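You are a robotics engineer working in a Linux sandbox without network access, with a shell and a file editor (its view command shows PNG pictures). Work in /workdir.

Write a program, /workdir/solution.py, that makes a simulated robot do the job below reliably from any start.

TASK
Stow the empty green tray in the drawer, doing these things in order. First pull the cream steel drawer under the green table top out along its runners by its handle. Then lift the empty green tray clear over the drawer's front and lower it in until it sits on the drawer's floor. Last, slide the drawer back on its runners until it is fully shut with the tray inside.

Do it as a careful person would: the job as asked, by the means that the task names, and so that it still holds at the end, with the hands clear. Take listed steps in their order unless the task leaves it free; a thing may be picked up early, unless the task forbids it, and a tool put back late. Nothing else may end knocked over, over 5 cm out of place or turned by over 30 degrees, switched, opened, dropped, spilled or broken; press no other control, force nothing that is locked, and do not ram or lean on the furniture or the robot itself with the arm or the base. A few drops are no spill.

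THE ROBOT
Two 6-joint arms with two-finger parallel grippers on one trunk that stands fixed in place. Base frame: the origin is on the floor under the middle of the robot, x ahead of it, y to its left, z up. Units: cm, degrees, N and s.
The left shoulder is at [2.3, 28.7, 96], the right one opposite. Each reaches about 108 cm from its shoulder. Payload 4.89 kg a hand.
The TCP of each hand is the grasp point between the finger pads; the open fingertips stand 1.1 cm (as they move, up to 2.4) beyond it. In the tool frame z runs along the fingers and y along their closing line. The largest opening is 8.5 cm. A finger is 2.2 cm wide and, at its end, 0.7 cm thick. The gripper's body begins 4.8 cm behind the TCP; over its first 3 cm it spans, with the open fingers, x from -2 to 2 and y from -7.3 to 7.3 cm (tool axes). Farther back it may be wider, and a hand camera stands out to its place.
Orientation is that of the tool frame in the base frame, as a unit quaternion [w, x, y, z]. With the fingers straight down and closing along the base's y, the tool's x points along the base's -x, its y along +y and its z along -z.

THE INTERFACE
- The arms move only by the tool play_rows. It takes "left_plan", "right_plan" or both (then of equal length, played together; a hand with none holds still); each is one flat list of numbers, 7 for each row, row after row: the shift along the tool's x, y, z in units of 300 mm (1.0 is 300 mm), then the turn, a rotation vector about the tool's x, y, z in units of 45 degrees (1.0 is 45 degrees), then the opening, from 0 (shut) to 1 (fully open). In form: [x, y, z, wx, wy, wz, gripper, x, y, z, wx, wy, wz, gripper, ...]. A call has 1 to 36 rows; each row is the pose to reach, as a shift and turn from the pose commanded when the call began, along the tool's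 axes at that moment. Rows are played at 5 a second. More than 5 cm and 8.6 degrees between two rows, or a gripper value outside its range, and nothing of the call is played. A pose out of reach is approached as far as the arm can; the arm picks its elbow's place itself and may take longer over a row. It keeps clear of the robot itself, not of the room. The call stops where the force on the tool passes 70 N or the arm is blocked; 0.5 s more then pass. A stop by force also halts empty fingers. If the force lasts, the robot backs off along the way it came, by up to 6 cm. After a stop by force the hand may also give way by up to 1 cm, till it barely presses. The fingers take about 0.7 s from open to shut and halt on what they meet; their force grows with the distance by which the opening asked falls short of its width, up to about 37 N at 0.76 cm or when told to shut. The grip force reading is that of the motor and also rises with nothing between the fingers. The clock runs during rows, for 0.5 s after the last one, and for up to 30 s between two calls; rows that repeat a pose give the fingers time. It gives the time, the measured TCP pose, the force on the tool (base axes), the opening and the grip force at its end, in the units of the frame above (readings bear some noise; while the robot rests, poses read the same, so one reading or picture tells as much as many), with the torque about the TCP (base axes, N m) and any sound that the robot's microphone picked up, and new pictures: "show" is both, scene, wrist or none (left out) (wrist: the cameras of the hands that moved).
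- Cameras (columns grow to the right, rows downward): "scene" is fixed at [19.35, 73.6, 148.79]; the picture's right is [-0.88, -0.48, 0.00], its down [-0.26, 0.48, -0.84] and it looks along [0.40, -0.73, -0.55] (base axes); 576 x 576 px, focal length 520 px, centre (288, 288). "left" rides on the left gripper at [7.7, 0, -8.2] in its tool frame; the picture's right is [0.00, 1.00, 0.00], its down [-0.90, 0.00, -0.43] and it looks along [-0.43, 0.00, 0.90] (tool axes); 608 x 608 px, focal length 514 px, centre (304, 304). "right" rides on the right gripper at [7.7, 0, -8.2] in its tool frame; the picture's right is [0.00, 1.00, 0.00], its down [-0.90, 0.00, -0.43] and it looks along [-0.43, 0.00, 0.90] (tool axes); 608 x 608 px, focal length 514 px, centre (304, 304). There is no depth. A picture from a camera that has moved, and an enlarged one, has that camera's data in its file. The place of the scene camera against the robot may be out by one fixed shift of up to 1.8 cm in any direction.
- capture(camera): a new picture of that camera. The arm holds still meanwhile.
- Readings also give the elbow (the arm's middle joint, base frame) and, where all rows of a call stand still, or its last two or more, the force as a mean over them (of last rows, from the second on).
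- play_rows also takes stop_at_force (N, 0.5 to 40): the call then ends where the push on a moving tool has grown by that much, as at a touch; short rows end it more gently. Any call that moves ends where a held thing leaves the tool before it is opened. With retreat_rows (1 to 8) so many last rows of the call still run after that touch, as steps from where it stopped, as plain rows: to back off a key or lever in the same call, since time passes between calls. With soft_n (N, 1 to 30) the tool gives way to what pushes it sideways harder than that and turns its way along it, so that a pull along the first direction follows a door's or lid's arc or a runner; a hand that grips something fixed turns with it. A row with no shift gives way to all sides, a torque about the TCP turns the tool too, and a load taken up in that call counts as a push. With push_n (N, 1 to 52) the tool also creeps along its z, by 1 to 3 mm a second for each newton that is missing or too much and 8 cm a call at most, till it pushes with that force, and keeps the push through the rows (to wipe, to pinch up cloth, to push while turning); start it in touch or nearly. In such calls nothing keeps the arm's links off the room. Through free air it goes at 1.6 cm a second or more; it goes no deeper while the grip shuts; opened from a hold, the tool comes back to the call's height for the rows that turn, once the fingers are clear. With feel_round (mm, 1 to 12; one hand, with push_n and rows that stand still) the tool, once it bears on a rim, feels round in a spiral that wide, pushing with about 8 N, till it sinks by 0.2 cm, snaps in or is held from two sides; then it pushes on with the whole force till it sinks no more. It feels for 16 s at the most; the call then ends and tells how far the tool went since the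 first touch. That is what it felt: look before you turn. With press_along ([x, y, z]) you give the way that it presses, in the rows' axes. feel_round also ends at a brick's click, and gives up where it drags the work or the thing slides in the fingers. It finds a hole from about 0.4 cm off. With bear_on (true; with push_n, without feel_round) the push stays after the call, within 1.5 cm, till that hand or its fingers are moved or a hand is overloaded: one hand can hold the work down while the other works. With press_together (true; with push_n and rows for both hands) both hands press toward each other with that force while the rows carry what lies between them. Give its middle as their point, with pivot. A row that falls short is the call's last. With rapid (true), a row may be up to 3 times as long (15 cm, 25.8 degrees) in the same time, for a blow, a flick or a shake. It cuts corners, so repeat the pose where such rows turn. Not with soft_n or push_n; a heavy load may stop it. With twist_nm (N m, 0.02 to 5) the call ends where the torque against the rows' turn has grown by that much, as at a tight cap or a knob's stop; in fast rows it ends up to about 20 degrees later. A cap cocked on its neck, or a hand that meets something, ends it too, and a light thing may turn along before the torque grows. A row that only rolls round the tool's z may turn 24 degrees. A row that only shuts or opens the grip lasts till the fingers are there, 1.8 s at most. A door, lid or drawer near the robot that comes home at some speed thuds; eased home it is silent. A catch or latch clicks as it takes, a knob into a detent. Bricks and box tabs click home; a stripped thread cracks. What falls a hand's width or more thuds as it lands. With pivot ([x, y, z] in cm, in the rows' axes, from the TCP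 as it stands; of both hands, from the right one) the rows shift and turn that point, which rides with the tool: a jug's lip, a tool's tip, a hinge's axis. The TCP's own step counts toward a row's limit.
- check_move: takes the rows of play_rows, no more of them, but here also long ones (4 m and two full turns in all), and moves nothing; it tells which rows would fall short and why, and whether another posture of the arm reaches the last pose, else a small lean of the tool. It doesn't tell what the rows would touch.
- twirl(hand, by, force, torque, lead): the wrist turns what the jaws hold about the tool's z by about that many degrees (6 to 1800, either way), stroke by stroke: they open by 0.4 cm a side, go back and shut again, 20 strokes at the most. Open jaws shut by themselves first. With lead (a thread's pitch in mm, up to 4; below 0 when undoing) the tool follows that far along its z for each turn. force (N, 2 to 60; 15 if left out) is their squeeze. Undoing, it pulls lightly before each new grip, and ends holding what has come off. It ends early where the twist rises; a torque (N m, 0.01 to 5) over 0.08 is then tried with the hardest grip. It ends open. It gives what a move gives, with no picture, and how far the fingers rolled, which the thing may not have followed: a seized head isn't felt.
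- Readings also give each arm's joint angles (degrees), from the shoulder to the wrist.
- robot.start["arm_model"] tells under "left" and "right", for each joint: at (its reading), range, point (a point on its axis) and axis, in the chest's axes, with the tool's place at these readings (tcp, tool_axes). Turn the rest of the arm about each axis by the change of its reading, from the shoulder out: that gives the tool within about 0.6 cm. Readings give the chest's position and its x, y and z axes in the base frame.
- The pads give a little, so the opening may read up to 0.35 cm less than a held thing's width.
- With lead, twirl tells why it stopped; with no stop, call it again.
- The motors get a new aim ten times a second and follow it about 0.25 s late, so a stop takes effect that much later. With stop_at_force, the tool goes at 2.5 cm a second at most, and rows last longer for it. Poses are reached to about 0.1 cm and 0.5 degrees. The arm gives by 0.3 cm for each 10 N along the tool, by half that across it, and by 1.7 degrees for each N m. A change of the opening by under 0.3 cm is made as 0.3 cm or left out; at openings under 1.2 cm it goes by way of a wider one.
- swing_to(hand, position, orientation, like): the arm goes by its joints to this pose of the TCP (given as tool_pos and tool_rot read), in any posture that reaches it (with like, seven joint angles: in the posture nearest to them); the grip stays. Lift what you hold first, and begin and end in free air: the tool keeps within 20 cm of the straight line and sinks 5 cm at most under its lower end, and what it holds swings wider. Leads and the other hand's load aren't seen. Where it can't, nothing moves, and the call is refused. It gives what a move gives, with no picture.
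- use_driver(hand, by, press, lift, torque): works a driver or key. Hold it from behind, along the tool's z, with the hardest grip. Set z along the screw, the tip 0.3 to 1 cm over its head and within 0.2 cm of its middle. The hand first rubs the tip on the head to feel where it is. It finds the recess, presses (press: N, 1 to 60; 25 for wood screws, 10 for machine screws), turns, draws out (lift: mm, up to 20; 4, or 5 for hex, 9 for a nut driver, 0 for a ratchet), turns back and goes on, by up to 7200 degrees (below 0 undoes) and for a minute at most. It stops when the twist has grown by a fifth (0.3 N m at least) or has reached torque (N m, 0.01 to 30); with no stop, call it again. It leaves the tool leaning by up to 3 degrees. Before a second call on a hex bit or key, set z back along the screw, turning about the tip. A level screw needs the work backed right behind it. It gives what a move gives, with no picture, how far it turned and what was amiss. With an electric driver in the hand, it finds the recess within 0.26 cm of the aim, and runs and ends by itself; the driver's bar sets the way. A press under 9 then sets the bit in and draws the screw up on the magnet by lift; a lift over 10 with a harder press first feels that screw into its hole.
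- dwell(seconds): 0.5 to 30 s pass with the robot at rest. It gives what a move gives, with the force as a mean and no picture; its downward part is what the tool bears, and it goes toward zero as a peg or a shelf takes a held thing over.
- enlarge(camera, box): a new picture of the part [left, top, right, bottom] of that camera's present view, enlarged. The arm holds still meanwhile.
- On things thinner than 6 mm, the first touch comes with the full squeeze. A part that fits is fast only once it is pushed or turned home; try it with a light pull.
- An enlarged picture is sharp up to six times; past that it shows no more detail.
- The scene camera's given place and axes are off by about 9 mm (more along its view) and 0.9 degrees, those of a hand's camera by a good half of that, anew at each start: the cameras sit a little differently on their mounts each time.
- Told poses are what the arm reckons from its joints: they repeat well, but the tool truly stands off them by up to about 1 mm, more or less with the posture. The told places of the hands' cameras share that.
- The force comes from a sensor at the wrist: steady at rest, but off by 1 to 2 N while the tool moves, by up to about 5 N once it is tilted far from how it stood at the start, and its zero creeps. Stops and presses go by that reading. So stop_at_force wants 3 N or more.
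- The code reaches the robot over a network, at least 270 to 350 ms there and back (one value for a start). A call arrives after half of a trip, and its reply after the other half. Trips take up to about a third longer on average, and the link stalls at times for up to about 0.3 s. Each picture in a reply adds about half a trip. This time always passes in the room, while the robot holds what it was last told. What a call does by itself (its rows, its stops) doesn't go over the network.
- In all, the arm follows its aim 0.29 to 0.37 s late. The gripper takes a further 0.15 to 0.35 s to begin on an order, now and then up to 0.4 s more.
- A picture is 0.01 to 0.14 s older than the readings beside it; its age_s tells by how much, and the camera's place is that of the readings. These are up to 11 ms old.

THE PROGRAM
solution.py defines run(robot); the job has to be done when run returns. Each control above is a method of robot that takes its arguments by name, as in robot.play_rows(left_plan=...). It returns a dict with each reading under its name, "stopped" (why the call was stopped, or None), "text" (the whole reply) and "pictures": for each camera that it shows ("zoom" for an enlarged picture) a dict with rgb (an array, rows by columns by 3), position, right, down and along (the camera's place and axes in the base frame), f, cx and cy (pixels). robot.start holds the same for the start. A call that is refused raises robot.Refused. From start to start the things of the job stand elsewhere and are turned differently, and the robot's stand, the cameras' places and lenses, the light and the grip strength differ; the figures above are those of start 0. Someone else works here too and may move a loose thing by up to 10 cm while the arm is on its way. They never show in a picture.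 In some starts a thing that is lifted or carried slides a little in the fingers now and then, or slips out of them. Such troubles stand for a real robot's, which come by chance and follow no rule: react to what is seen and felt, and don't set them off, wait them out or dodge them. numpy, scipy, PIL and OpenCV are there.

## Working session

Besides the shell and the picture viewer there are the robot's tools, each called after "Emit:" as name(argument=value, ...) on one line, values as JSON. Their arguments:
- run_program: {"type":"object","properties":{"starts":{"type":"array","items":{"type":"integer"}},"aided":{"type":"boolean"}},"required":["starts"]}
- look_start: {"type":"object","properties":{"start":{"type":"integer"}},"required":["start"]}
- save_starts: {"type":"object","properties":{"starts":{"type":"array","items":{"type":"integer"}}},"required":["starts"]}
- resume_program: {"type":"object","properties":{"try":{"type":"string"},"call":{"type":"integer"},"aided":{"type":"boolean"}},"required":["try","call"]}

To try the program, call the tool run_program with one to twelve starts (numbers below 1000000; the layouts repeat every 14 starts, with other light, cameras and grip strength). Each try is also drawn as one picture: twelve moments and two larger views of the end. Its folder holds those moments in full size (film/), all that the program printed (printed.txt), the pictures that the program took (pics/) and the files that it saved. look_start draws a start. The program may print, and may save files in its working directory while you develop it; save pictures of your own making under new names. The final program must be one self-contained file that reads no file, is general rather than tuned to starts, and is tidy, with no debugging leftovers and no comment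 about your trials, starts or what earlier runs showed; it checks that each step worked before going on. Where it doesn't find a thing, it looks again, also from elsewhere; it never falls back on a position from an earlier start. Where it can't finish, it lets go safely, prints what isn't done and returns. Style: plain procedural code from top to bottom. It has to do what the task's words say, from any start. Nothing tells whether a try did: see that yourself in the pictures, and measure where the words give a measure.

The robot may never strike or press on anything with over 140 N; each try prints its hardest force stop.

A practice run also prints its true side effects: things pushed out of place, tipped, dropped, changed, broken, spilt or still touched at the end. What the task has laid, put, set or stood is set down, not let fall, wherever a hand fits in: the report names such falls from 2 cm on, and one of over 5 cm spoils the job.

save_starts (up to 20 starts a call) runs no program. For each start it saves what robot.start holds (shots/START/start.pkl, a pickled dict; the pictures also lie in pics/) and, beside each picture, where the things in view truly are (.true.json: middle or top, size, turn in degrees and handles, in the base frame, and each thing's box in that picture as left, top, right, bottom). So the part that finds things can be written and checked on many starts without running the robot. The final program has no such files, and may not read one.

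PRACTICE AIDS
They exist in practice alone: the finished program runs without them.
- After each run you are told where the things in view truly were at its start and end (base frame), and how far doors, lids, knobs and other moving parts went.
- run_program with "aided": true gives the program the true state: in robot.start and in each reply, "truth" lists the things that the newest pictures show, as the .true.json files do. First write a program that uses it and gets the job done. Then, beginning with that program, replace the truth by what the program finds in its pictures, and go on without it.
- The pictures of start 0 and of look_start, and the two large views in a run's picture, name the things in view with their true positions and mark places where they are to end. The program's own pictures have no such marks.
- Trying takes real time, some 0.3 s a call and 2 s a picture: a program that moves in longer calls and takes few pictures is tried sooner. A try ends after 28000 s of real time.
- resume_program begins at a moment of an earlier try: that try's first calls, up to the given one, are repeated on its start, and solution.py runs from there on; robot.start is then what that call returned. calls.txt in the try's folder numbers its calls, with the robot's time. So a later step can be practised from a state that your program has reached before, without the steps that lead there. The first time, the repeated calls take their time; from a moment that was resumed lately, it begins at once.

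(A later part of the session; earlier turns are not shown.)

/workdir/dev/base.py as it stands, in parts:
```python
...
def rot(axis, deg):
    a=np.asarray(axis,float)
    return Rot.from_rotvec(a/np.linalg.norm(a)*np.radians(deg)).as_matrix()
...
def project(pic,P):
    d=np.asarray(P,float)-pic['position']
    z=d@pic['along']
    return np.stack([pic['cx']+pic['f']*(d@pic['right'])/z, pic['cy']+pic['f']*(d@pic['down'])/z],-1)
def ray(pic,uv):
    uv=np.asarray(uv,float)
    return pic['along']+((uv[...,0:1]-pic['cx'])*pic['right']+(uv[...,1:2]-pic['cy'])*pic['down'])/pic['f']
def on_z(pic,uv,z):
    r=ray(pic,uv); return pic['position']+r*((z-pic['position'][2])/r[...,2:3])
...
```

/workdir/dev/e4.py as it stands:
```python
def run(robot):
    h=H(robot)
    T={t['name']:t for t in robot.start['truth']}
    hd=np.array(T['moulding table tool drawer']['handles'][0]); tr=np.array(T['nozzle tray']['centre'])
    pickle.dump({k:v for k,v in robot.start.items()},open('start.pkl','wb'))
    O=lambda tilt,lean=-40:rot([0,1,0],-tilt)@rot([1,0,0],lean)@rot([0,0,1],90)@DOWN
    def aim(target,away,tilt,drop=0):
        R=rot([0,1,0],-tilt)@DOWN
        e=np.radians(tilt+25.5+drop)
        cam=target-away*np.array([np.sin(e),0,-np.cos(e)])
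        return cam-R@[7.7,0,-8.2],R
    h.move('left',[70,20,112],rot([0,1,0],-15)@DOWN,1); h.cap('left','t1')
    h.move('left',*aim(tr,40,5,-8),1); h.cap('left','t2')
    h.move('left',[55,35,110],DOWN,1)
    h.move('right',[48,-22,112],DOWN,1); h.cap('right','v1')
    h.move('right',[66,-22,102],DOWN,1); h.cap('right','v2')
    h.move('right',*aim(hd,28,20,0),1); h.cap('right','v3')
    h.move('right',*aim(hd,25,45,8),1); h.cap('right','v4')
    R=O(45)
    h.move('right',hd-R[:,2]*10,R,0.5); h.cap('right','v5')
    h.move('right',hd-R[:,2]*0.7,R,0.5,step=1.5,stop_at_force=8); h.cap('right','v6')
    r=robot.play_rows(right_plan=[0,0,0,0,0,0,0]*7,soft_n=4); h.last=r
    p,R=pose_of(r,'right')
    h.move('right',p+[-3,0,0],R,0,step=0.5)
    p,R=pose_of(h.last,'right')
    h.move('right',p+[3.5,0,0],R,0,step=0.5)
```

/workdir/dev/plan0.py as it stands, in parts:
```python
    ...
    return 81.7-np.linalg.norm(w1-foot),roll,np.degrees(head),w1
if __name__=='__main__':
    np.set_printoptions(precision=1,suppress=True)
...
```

View /tmp/a.png

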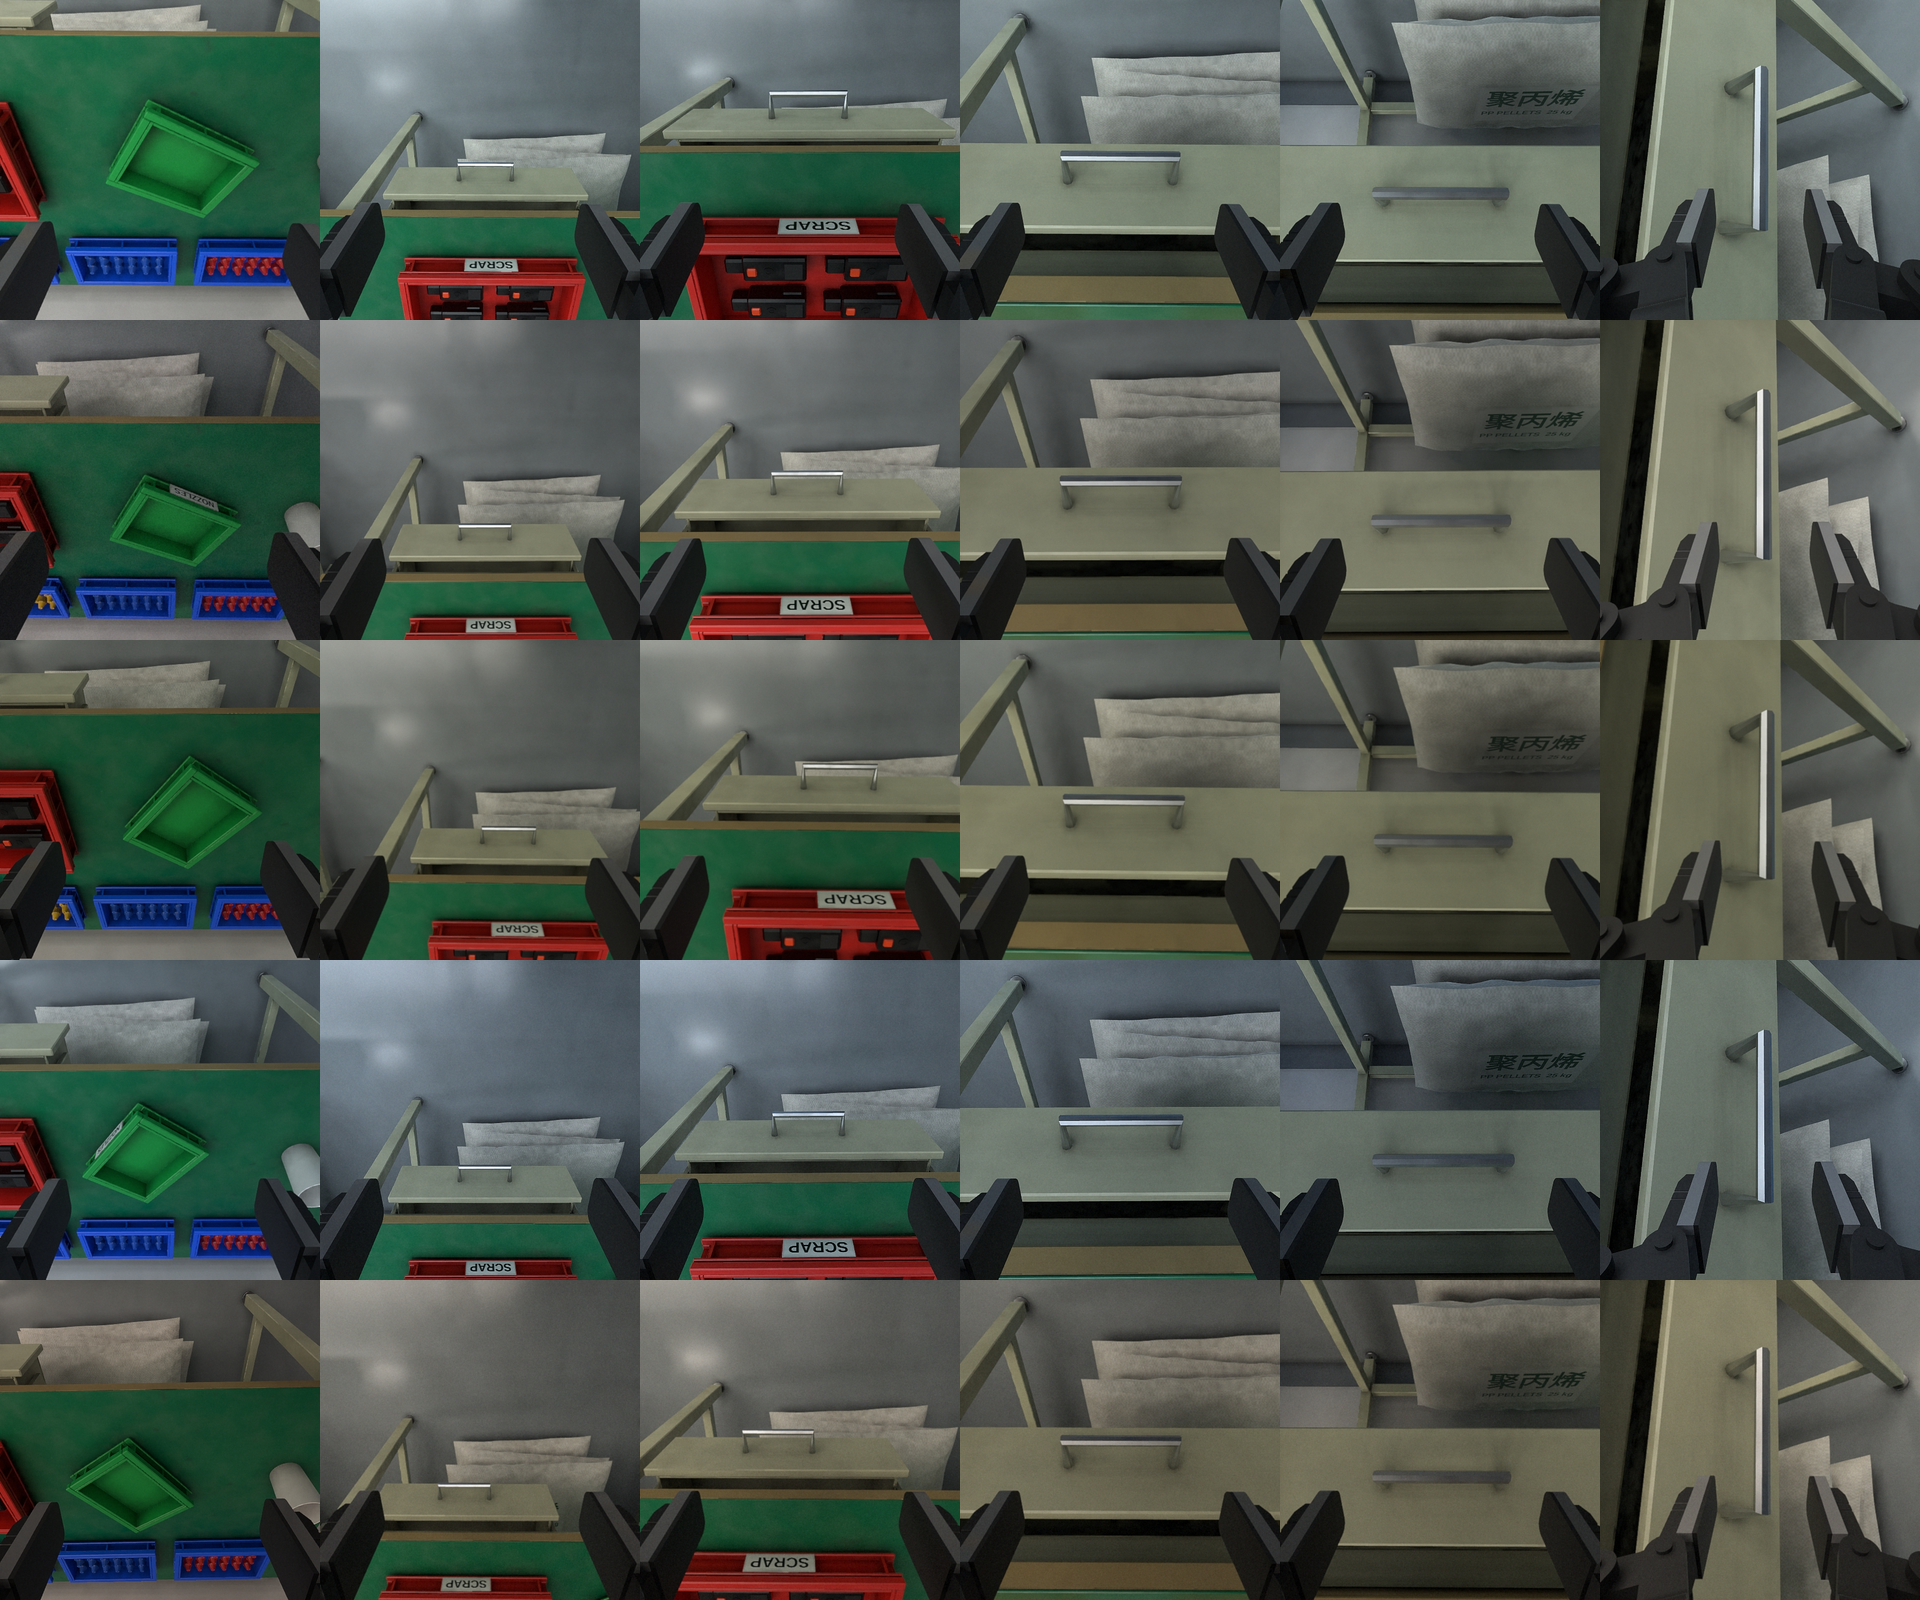

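```bash
cd /workdir/dev; cat > see0.py <<'E'
from base import *
from scipy.stats import siegelslopes
from scipy.optimize import least_squares
UP=np.array([0,0,1.])
unit=lambda v:v/np.linalg.norm(v)
def hsv_of(pic):
    rgb=cv2.GaussianBlur(pic['rgb'].astype(np.float32),(0,0),1.3)
    return cv2.split(cv2.cvtColor(rgb/255,cv2.COLOR_RGB2HSV))
def green_of(pic):
    h,s,v=hsv_of(pic)
    return (h>115)&(h<175)&(s>0.35)&(v>0.1)
def yellowness(pic):
    rgb=cv2.GaussianBlur(pic['rgb'].astype(np.float32),(0,0),1.0)+4
    return np.log((rgb[...,0]+rgb[...,1])/(2*rgb[...,2]))
def sample(pic,img,P):
    uv=(project(pic,P)-0.5).astype(np.float32)
    return cv2.remap(img.astype(np.float32),uv[...,0],uv[...,1],cv2.INTER_LINEAR,borderValue=float('nan'))
def edge_plane(pic):
    g=cv2.morphologyEx(green_of(pic).astype(np.uint8),cv2.MORPH_OPEN,np.ones((9,25),np.uint8))
    u=np.flatnonzero(g.any(0))[::4]; v=g[:,u].argmax(0)
    u,v=u[v>3],v[v>3]
    if len(u)<30: return None
    k,b=siegelslopes(v,u); ok=abs(v-k*u-b)<3
    if ok.sum()<30: return None
    k,b=np.polyfit(u[ok]+.5,v[ok],1)
    return unit(np.cross(ray(pic,[0,b]),ray(pic,[600,600*k+b])))
def table_edge(pics):
    N=[edge_plane(p) for p in pics]
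    along=np.cross(N[0],UP);along*=np.sign(along[1]);a2=np.cross(N[1],UP);a2*=np.sign(a2[1])
    along=unit(along+a2)
    P=np.linalg.solve(np.array(N+[along]),[N[0]@pics[0]['position'],N[1]@pics[1]['position'],along@pics[0]['position']])
    return P,along
def panel(pic,P,along):
    Y=yellowness(pic); h,s,v=hsv_of(pic)
    grey=np.median(Y[:150]); 
    a,z=np.meshgrid(np.arange(-60,60,.25),np.arange(-4,-34,-.25))
    G=P+a[...,None]*along+z[...,None]*UP
    y=sample(pic,Y-grey,G); V=sample(pic,v,G)
    m=((y>0.12)&(y<0.4)&(V>0.25)).astype(np.uint8)
    m=cv2.morphologyEx(m,cv2.MORPH_CLOSE,np.ones((5,9),np.uint8))
    m=cv2.morphologyEx(m,cv2.MORPH_OPEN,np.ones((17,41),np.uint8))
    n,lab,st,c=cv2.connectedComponentsWithStats(m)
    i=1+st[1:,4].argmax(); x,yy,w,hh,_=st[i]
    return G[yy+hh//2,x+w//2],w/4,hh/4,np.median(y[lab==i])
def bar_sight(pic,guess,along,L=12.8):
    across=unit(np.cross(along,guess-pic['position']))
    a,b=np.meshgrid(np.arange(-260,261)*.05,np.arange(-100,101)*.05)
    G=guess+a[...,None]*along+b[...,None]*across
    y=sample(pic,yellowness(pic),G); c=np.nanpercentile(y,70); y=np.clip(np.nan_to_num(c-y,nan=0),0,.2)
    n=int(L/.1)*2+1
    box=lambda w,h:cv2.boxFilter(y,-1,(w,h),normalize=False)
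    core=box(n,25)/(n*25)
    sides=(box(n,45)-box(n,25))/(n*20); ends=(box(n+30,25)-box(n,25))/(30*25)
    tips=(box(n,25)-box(n-30,25))/(30*25)
    sc=core-sides+0.5*(tips-ends)
    sc[:25]=sc[-25:]=-1;sc[:,:n//2+15]=sc[:,-n//2-15:]=-1
    j,i=np.unravel_index(sc.argmax(),sc.shape)
    prof=y[j-8:j+9].mean(0); on=np.flatnonzero(prof>core[j,i]/2); on=on[abs(on-i)<n//2+25]
    return G[j,i],sc[j,i],(on.max()-on.min())*.05
def tri(C,P):
    A=np.zeros((3,3));b=np.zeros(3)
    for c,p in zip(C,P):
        d=unit(p-c);M=np.eye(3)-np.outer(d,d);A+=M;b+=M@c
    return np.linalg.solve(A,b)
if __name__=='__main__':
  np.set_printoptions(precision=2,suppress=True)
  for s in [14, 15, 16, 17, 18, 19, 20, 22, 23, 30, 31, 32]:
    L=lambda n:pickle.load(open(f'../runs/006_start{s}/{n}.pkl','rb'))
    T={t['name']:t for t in L('start')['truth']}; hd=np.array(T['moulding table tool drawer']['handles'][0])
    v=[L('v%d'%i)['pic'] for i in range(1,7)]
    P,along=table_edge(v[:2]); c,w,h,yy=panel(v[0],P,along)
    inward=np.cross(along,UP); g=c-4.5*inward
    out=f'{s} edge {P[[0,2]]-[hd[0]+4.5,80]} yaw {np.degrees(-along[0]):.2f} guess {g-hd} {w} {h} {yy:.2f}'
    for it in range(2):
        S=[bar_sight(p,g,along) for p in v[2:4]]
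        g=tri([p['position'] for p in v[2:4]],[x[0] for x in S])
    out+=f'| two {g-hd} sc {np.array([x[1] for x in S])} {np.array([x[2] for x in S])}'
    S5=bar_sight(v[4],g,along); out+=f' v5 {S5[0]-hd} {S5[1]:.2f} {S5[2]:.1f}'
    S.append(S5)
    def res(x):
        r=[]
        for p,sg in zip(v[2:5],S):
            A=np.column_stack([p['right'],p['down'],p['along']])
            C=p['position']+A@x[3:6]; d=A@Rot.from_rotvec(np.radians(x[6:9])).apply(A.T@unit(sg[0]-p['position']))
            r+=list(np.cross(x[:3]-C,d)/0.08)
        return np.r_[r,x[3:6]/[.3,.3,.4],x[6:9]/.35]
    x=least_squares(res,np.r_[g,np.zeros(6)]).x
    print(out,'\n      BA',x[:3]-hd,x[3:6])
E
python3 see0.py
```

```text
14 edge [-0.   -0.85] yaw -0.22 guess [-0.01 -3.2  -0.85] 51.5 15.5 0.19| two [-0.04  0.07 -0.38] sc [0.21 0.17] [12.45 12.4 ] v5 [ 0.2  -0.58 -0.14] 0.22 12.7 
      BA [ 0.2  -0.08  0.03] [-0.07  0.36 -0.  ]
15 edge [-0.19  0.31] yaw -0.38 guess [-0.2  -3.64  0.56] 50.5 14.5 0.19| two [-0.06 -0.04  0.03] sc [0.21 0.21] [12.5  12.55] v5 [ 0.04 -0.04  0.14] 0.21 12.6 
      BA [-0.02  0.04  0.09] [0.07 0.05 0.  ]
16 edge [0.06 0.13] yaw 0.41 guess [ 0.05  0.4  -0.12] 43.5 14.5 0.19| two [-0.05  0.25  0.26] sc [0.22 0.21] [12.55 12.65] v5 [-0.26  0.1   0.04] 0.21 12.7 
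      BA [-0.11  0.03  0.2 ] [-0.19 -0.05 -0.  ]
17 edge [-1.09  1.19] yaw 0.73 guess [-1.02 -0.8   1.69] 42.25 13.75 0.20| two [-0.09 -0.45 -0.08] sc [0.2  0.18] [12.35 12.4 ] v5 [ 0.22 -0.24  0.24] 0.21 12.6 
      BA [ 0.02 -0.14  0.01] [0.28 0.08 0.03]
18 edge [-0.16  0.48] yaw -0.04 guess [-0.17 -3.27  0.48] 50.75 14.75 0.19| two [-0.04  0.14  0.15] sc [0.24 0.21] [12.6  12.75] v5 [-0.11  0.09  0.08] 0.23 12.8 
      BA [-0.06  0.06  0.13] [-0.05 -0.02 -0.  ]
19 edge [-0.17  0.44] yaw -0.70 guess [-0.09  0.6   0.44] 43.25 14.5 0.20| two [-0.18  0.4   0.26] sc [0.22 0.21] [12.45 12.55] v5 [-0.57  0.1  -0.13] 0.21 12.5 
      BA [-0.3  -0.01  0.15] [-0.32 -0.09  0.  ]
20 edge [-0.37 -0.04] yaw 0.04 guess [-0.37 -0.31 -0.29] 44.0 15.0 0.19| two [-0.44 -0.45 -0.22] sc [0.23 0.22] [12.7 12.7] v5 [ 0.14 -0.55  0.33] 0.24 13.1 
      BA [-0.17 -0.11  0.14] [0.29 0.32 0.01]
22 edge [ 0.12 -0.38] yaw -0.24 guess [ 0.09 -3.58 -0.13] 50.25 14.5 0.20| two [ 0.27  0.33 -0.36] sc [0.19 0.17] [12.2 12.2] v5 [ 0.34 -0.57 -0.29] 0.18 12.2 
      BA [ 0.47 -0.05  0.06] [-0.31  0.37 -0.01]
23 edge [-0.82  1.44] yaw 0.38 guess [-0.82  0.31  1.94] 42.5 13.75 0.19| two [-0.23  0.35  0.31] sc [0.23 0.21] [12.6  12.75] v5 [-0.48  0.3   0.06] 0.21 12.7 
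      BA [-0.33  0.16  0.19] [-0.16 -0.11  0.  ]
30 edge [ 0.91 -1.24] yaw 0.51 guess [ 0.91 -0.73 -1.49] 44.0 14.75 0.20| two [ 0.02 -0.67  0.26] sc [0.19 0.17] [12.2  12.25] v5 [0.22 0.23 0.48] 0.18 12.2 
      BA [-0.05 -0.1  -0.01] [ 0.48 -0.23  0.04]
31 edge [-0.11  0.13] yaw -0.24 guess [-0.13  0.31  0.13] 43.25 14.25 0.19| two [-0.02  0.19 -0.05] sc [0.21 0.2 ] [12.5 12.5] v5 [-0.06 -0.16 -0.08] 0.21 12.6 
      BA [ 0.03 -0.    0.08] [-0.13  0.11 -0.01]
32 edge [ 0.16 -0.41] yaw 0.05 guess [ 0.17 -2.99  0.09] 50.0 14.25 0.20| two [ 0.22  0.09 -0.27] sc [0.18 0.17] [11.95 11.95] v5 [ 0.22 -0.76 -0.27] 0.18 11.9 
      BA [ 0.43 -0.33  0.05] [-0.16  0.31  0.2 ]
```

```bash
cd /workdir/dev; cat > see1.py <<'E'
from see0 import *
import time
TRAY=np.array([20,16,4.5])
CORNERS=np.array([[x,y,z] for x in(-.5,.5) for y in(-.5,.5) for z in(-.5,.5)])*TRAY
def table_hue(pic):
    h,s,v=hsv_of(pic); return np.percentile(h[green_of(pic)&(s>0.55)],70)
def tray_mask(pic,hue):
    h,s,v=hsv_of(pic)
    m=((h>hue-30)&(h<hue-8.5)&(s>0.52)&(v>0.08)).astype(np.uint8)
    m=cv2.morphologyEx(m,cv2.MORPH_OPEN,np.ones((3,3),np.uint8))
    m=cv2.morphologyEx(m,cv2.MORPH_CLOSE,np.ones((5,5),np.uint8))
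    m=cv2.morphologyEx(m,cv2.MORPH_OPEN,np.ones((7,7),np.uint8))
    cs,_=cv2.findContours(m,cv2.RETR_EXTERNAL,cv2.CHAIN_APPROX_NONE)
    c=max(cs,key=cv2.contourArea)[:,0]
    dark=((s<0.4)&(v<0.3)).astype(np.uint8); dark[:380]=0
    hid=cv2.dilate(dark,np.ones((15,15),np.uint8))>0
    hid[:4]=hid[-4:]=True;hid[:,:4]=hid[:,-4:]=True
    return m,c[~hid[c[:,1],c[:,0]]]+.5
def outside(pic,c,R,pts):
    hull=cv2.convexHull(project(pic,c+CORNERS@R.T).astype(np.float32),returnPoints=False)[:,0]
    H=project(pic,c+CORNERS@R.T)[hull]; E=np.roll(H,-1,0)-H
    N=np.column_stack([E[:,1],-E[:,0]]);N/=np.linalg.norm(N,axis=1)[:,None]+1e-9
    return (pts@N.T-(H*N).sum(1)).max(1)
def fit(views,x0,free):
    def pose(x): return x[:3],rot(UP,x[3])@Rot.from_rotvec(np.radians([x[4],x[5],0])).as_matrix()
    def res(y):
        x=x0.copy();x[free]=y;c,R=pose(x)
        return np.concatenate([outside(p,c,R,pts) for p,pts in views])
    r=least_squares(res,x0[free],loss='soft_l1',f_scale=1.5,x_scale=np.array([1,1,1,5,5,5])[free],max_nfev=40)
    r=least_squares(res,r.x,loss='cauchy',f_scale=1.5,x_scale=np.array([1,1,1,5,5,5])[free],max_nfev=20)
    x=x0.copy();x[free]=r.x
    return x,r.cost/len(r.fun),np.mean(abs(r.fun)<3)
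if __name__=='__main__':
  np.set_printoptions(precision=2,suppress=True)
  ims=[]
  for s in [14, 15, 16, 17, 18, 19, 20, 22, 23, 30, 31, 32]:
    L=lambda n:pickle.load(open(f'../runs/006_start{s}/{n}.pkl','rb'))
    T={t['name']:t for t in L('start')['truth']}['nozzle tray']; tr=np.r_[T['centre'][:2],82.25,T['yaw'],0,0]
    V=[];out=str(s)
    hue=table_hue(L('start')['pictures']['left'])
    for n in('t1','t2'):
        p=L(n)['pic']; m,pts=tray_mask(p,hue); pts=pts[::max(1,len(pts)//150)]; V.append((p,pts))
        g=on_z(p,pts.mean(0),82)
        t=time.time()
        x,c,f=min((fit([V[-1]],np.r_[g,y,0,0],[0,1,2,3]) for y in range(0,180,30)),key=lambda r:r[1])
        e=x-tr;e[3]=(e[3]+90)%180-90
        out+=f' {n} {e[:4]} {f:.2f} {table_hue(p)-hue:.1f}'
        im=p['rgb'].copy(); im[m>0]=im[m>0]//2+np.array([120,0,120],np.uint8); ims.append(cv2.resize(im,(300,300)))
    x,c,f=fit(V,x,[0,1,2,3,4,5]);e=x-tr;e[3]=(e[3]+90)%180-90
    print(out,'both6',e,round(f,2),round(time.time()-t,2))
  cv2.imwrite('/tmp/a.png',np.vstack([np.hstack(ims[i:i+6]) for i in range(0,24,6)])[...,::-1])
E
python3 see1.py
```

```text
14 t1 [-0.02  0.39  0.19 -0.3 ] 0.90 0.8 t2 [-0.69  0.44  1.   -0.34] 1.00 0.5 both6 [-0.59  0.4   1.01 -0.04  3.63 -0.52] 0.98 0.11
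15 t1 [ 0.19  0.41  0.79 -0.18] 0.58 0.9 t2 [-0.06  0.31  0.84 -0.26] 0.84 0.7 both6 [ 0.04  0.36  0.88 -0.19  3.27 -0.05] 0.82 0.12
16 t1 [ 0.24  0.28 -0.16  0.62] 0.78 0.5 t2 [-0.76 -0.02  0.53  0.54] 0.79 0.3 both6 [-0.68 -0.04  0.67  1.01  3.52 -0.93] 0.71 0.12
17 t1 [ 1.31  0.07 -2.03  0.15] 0.97 0.5 t2 [ 0.02  0.13 -1.17  0.23] 1.00 0.5 both6 [ 0.03  0.12 -1.02  0.31  2.58  0.89] 0.91 0.11
18 t1 [ 1.06 -0.53  0.09  0.32] 0.65 0.8 t2 [ 0.15 -0.28  0.69  0.22] 0.83 0.7 both6 [ 0.21 -0.3   0.99  0.42  3.44 -0.03] 0.79 0.12
19 t1 [ 0.89  0.52 -1.42 -0.07] 0.98 0.7 t2 [-0.33  0.27 -0.57 -0.13] 1.00 0.4 both6 [-0.22  0.2  -0.24  0.13  1.05 -3.67] 0.82 0.12
20 t1 [ 1.02  0.03 -0.94  0.41] 0.98 1.2 t2 [-0.02 -0.01 -0.57  0.36] 1.00 1.0 both6 [-0.02  0.01 -0.31  0.16  0.43  1.76] 0.87 0.15
22 t1 [ 1.73  0.19 -0.74  0.77] 0.99 0.7 t2 [ 0.66  0.15 -0.41  0.69] 1.00 0.7 both6 [0.62 0.11 0.23 0.84 4.26 0.71] 0.78 0.11
23 t1 [ 2.24  0.05 -1.45  0.83] 0.83 1.0 t2 [ 1.05  0.1  -0.98  0.65] 0.86 1.0 both6 [ 0.94  0.06 -0.4   0.89 -1.48  2.62] 0.79 0.11
30 t1 [ 1.22 -0.07 -2.69  0.24] 0.78 0.7 t2 [-0.16 -0.18 -1.91  0.39] 0.83 0.6 both6 [-0.2  -0.17 -1.38  0.14  4.75  0.65] 0.72 0.12
31 t1 [ 1.94 -0.19 -0.78  1.07] 0.96 0.8 t2 [ 0.71 -0.14 -0.26  1.1 ] 1.00 0.6 both6 [ 0.63 -0.09  0.19  0.53  2.18  1.74] 0.86 0.11
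32 t1 [ 0.88 -1.66 -1.63 -0.03] 0.64 0.9 t2 [-0.23 -1.19 -0.9  -0.05] 0.84 0.8 both6 [-0.21 -1.22 -0.39 -0.15  4.23  0.72] 0.76 0.12
```

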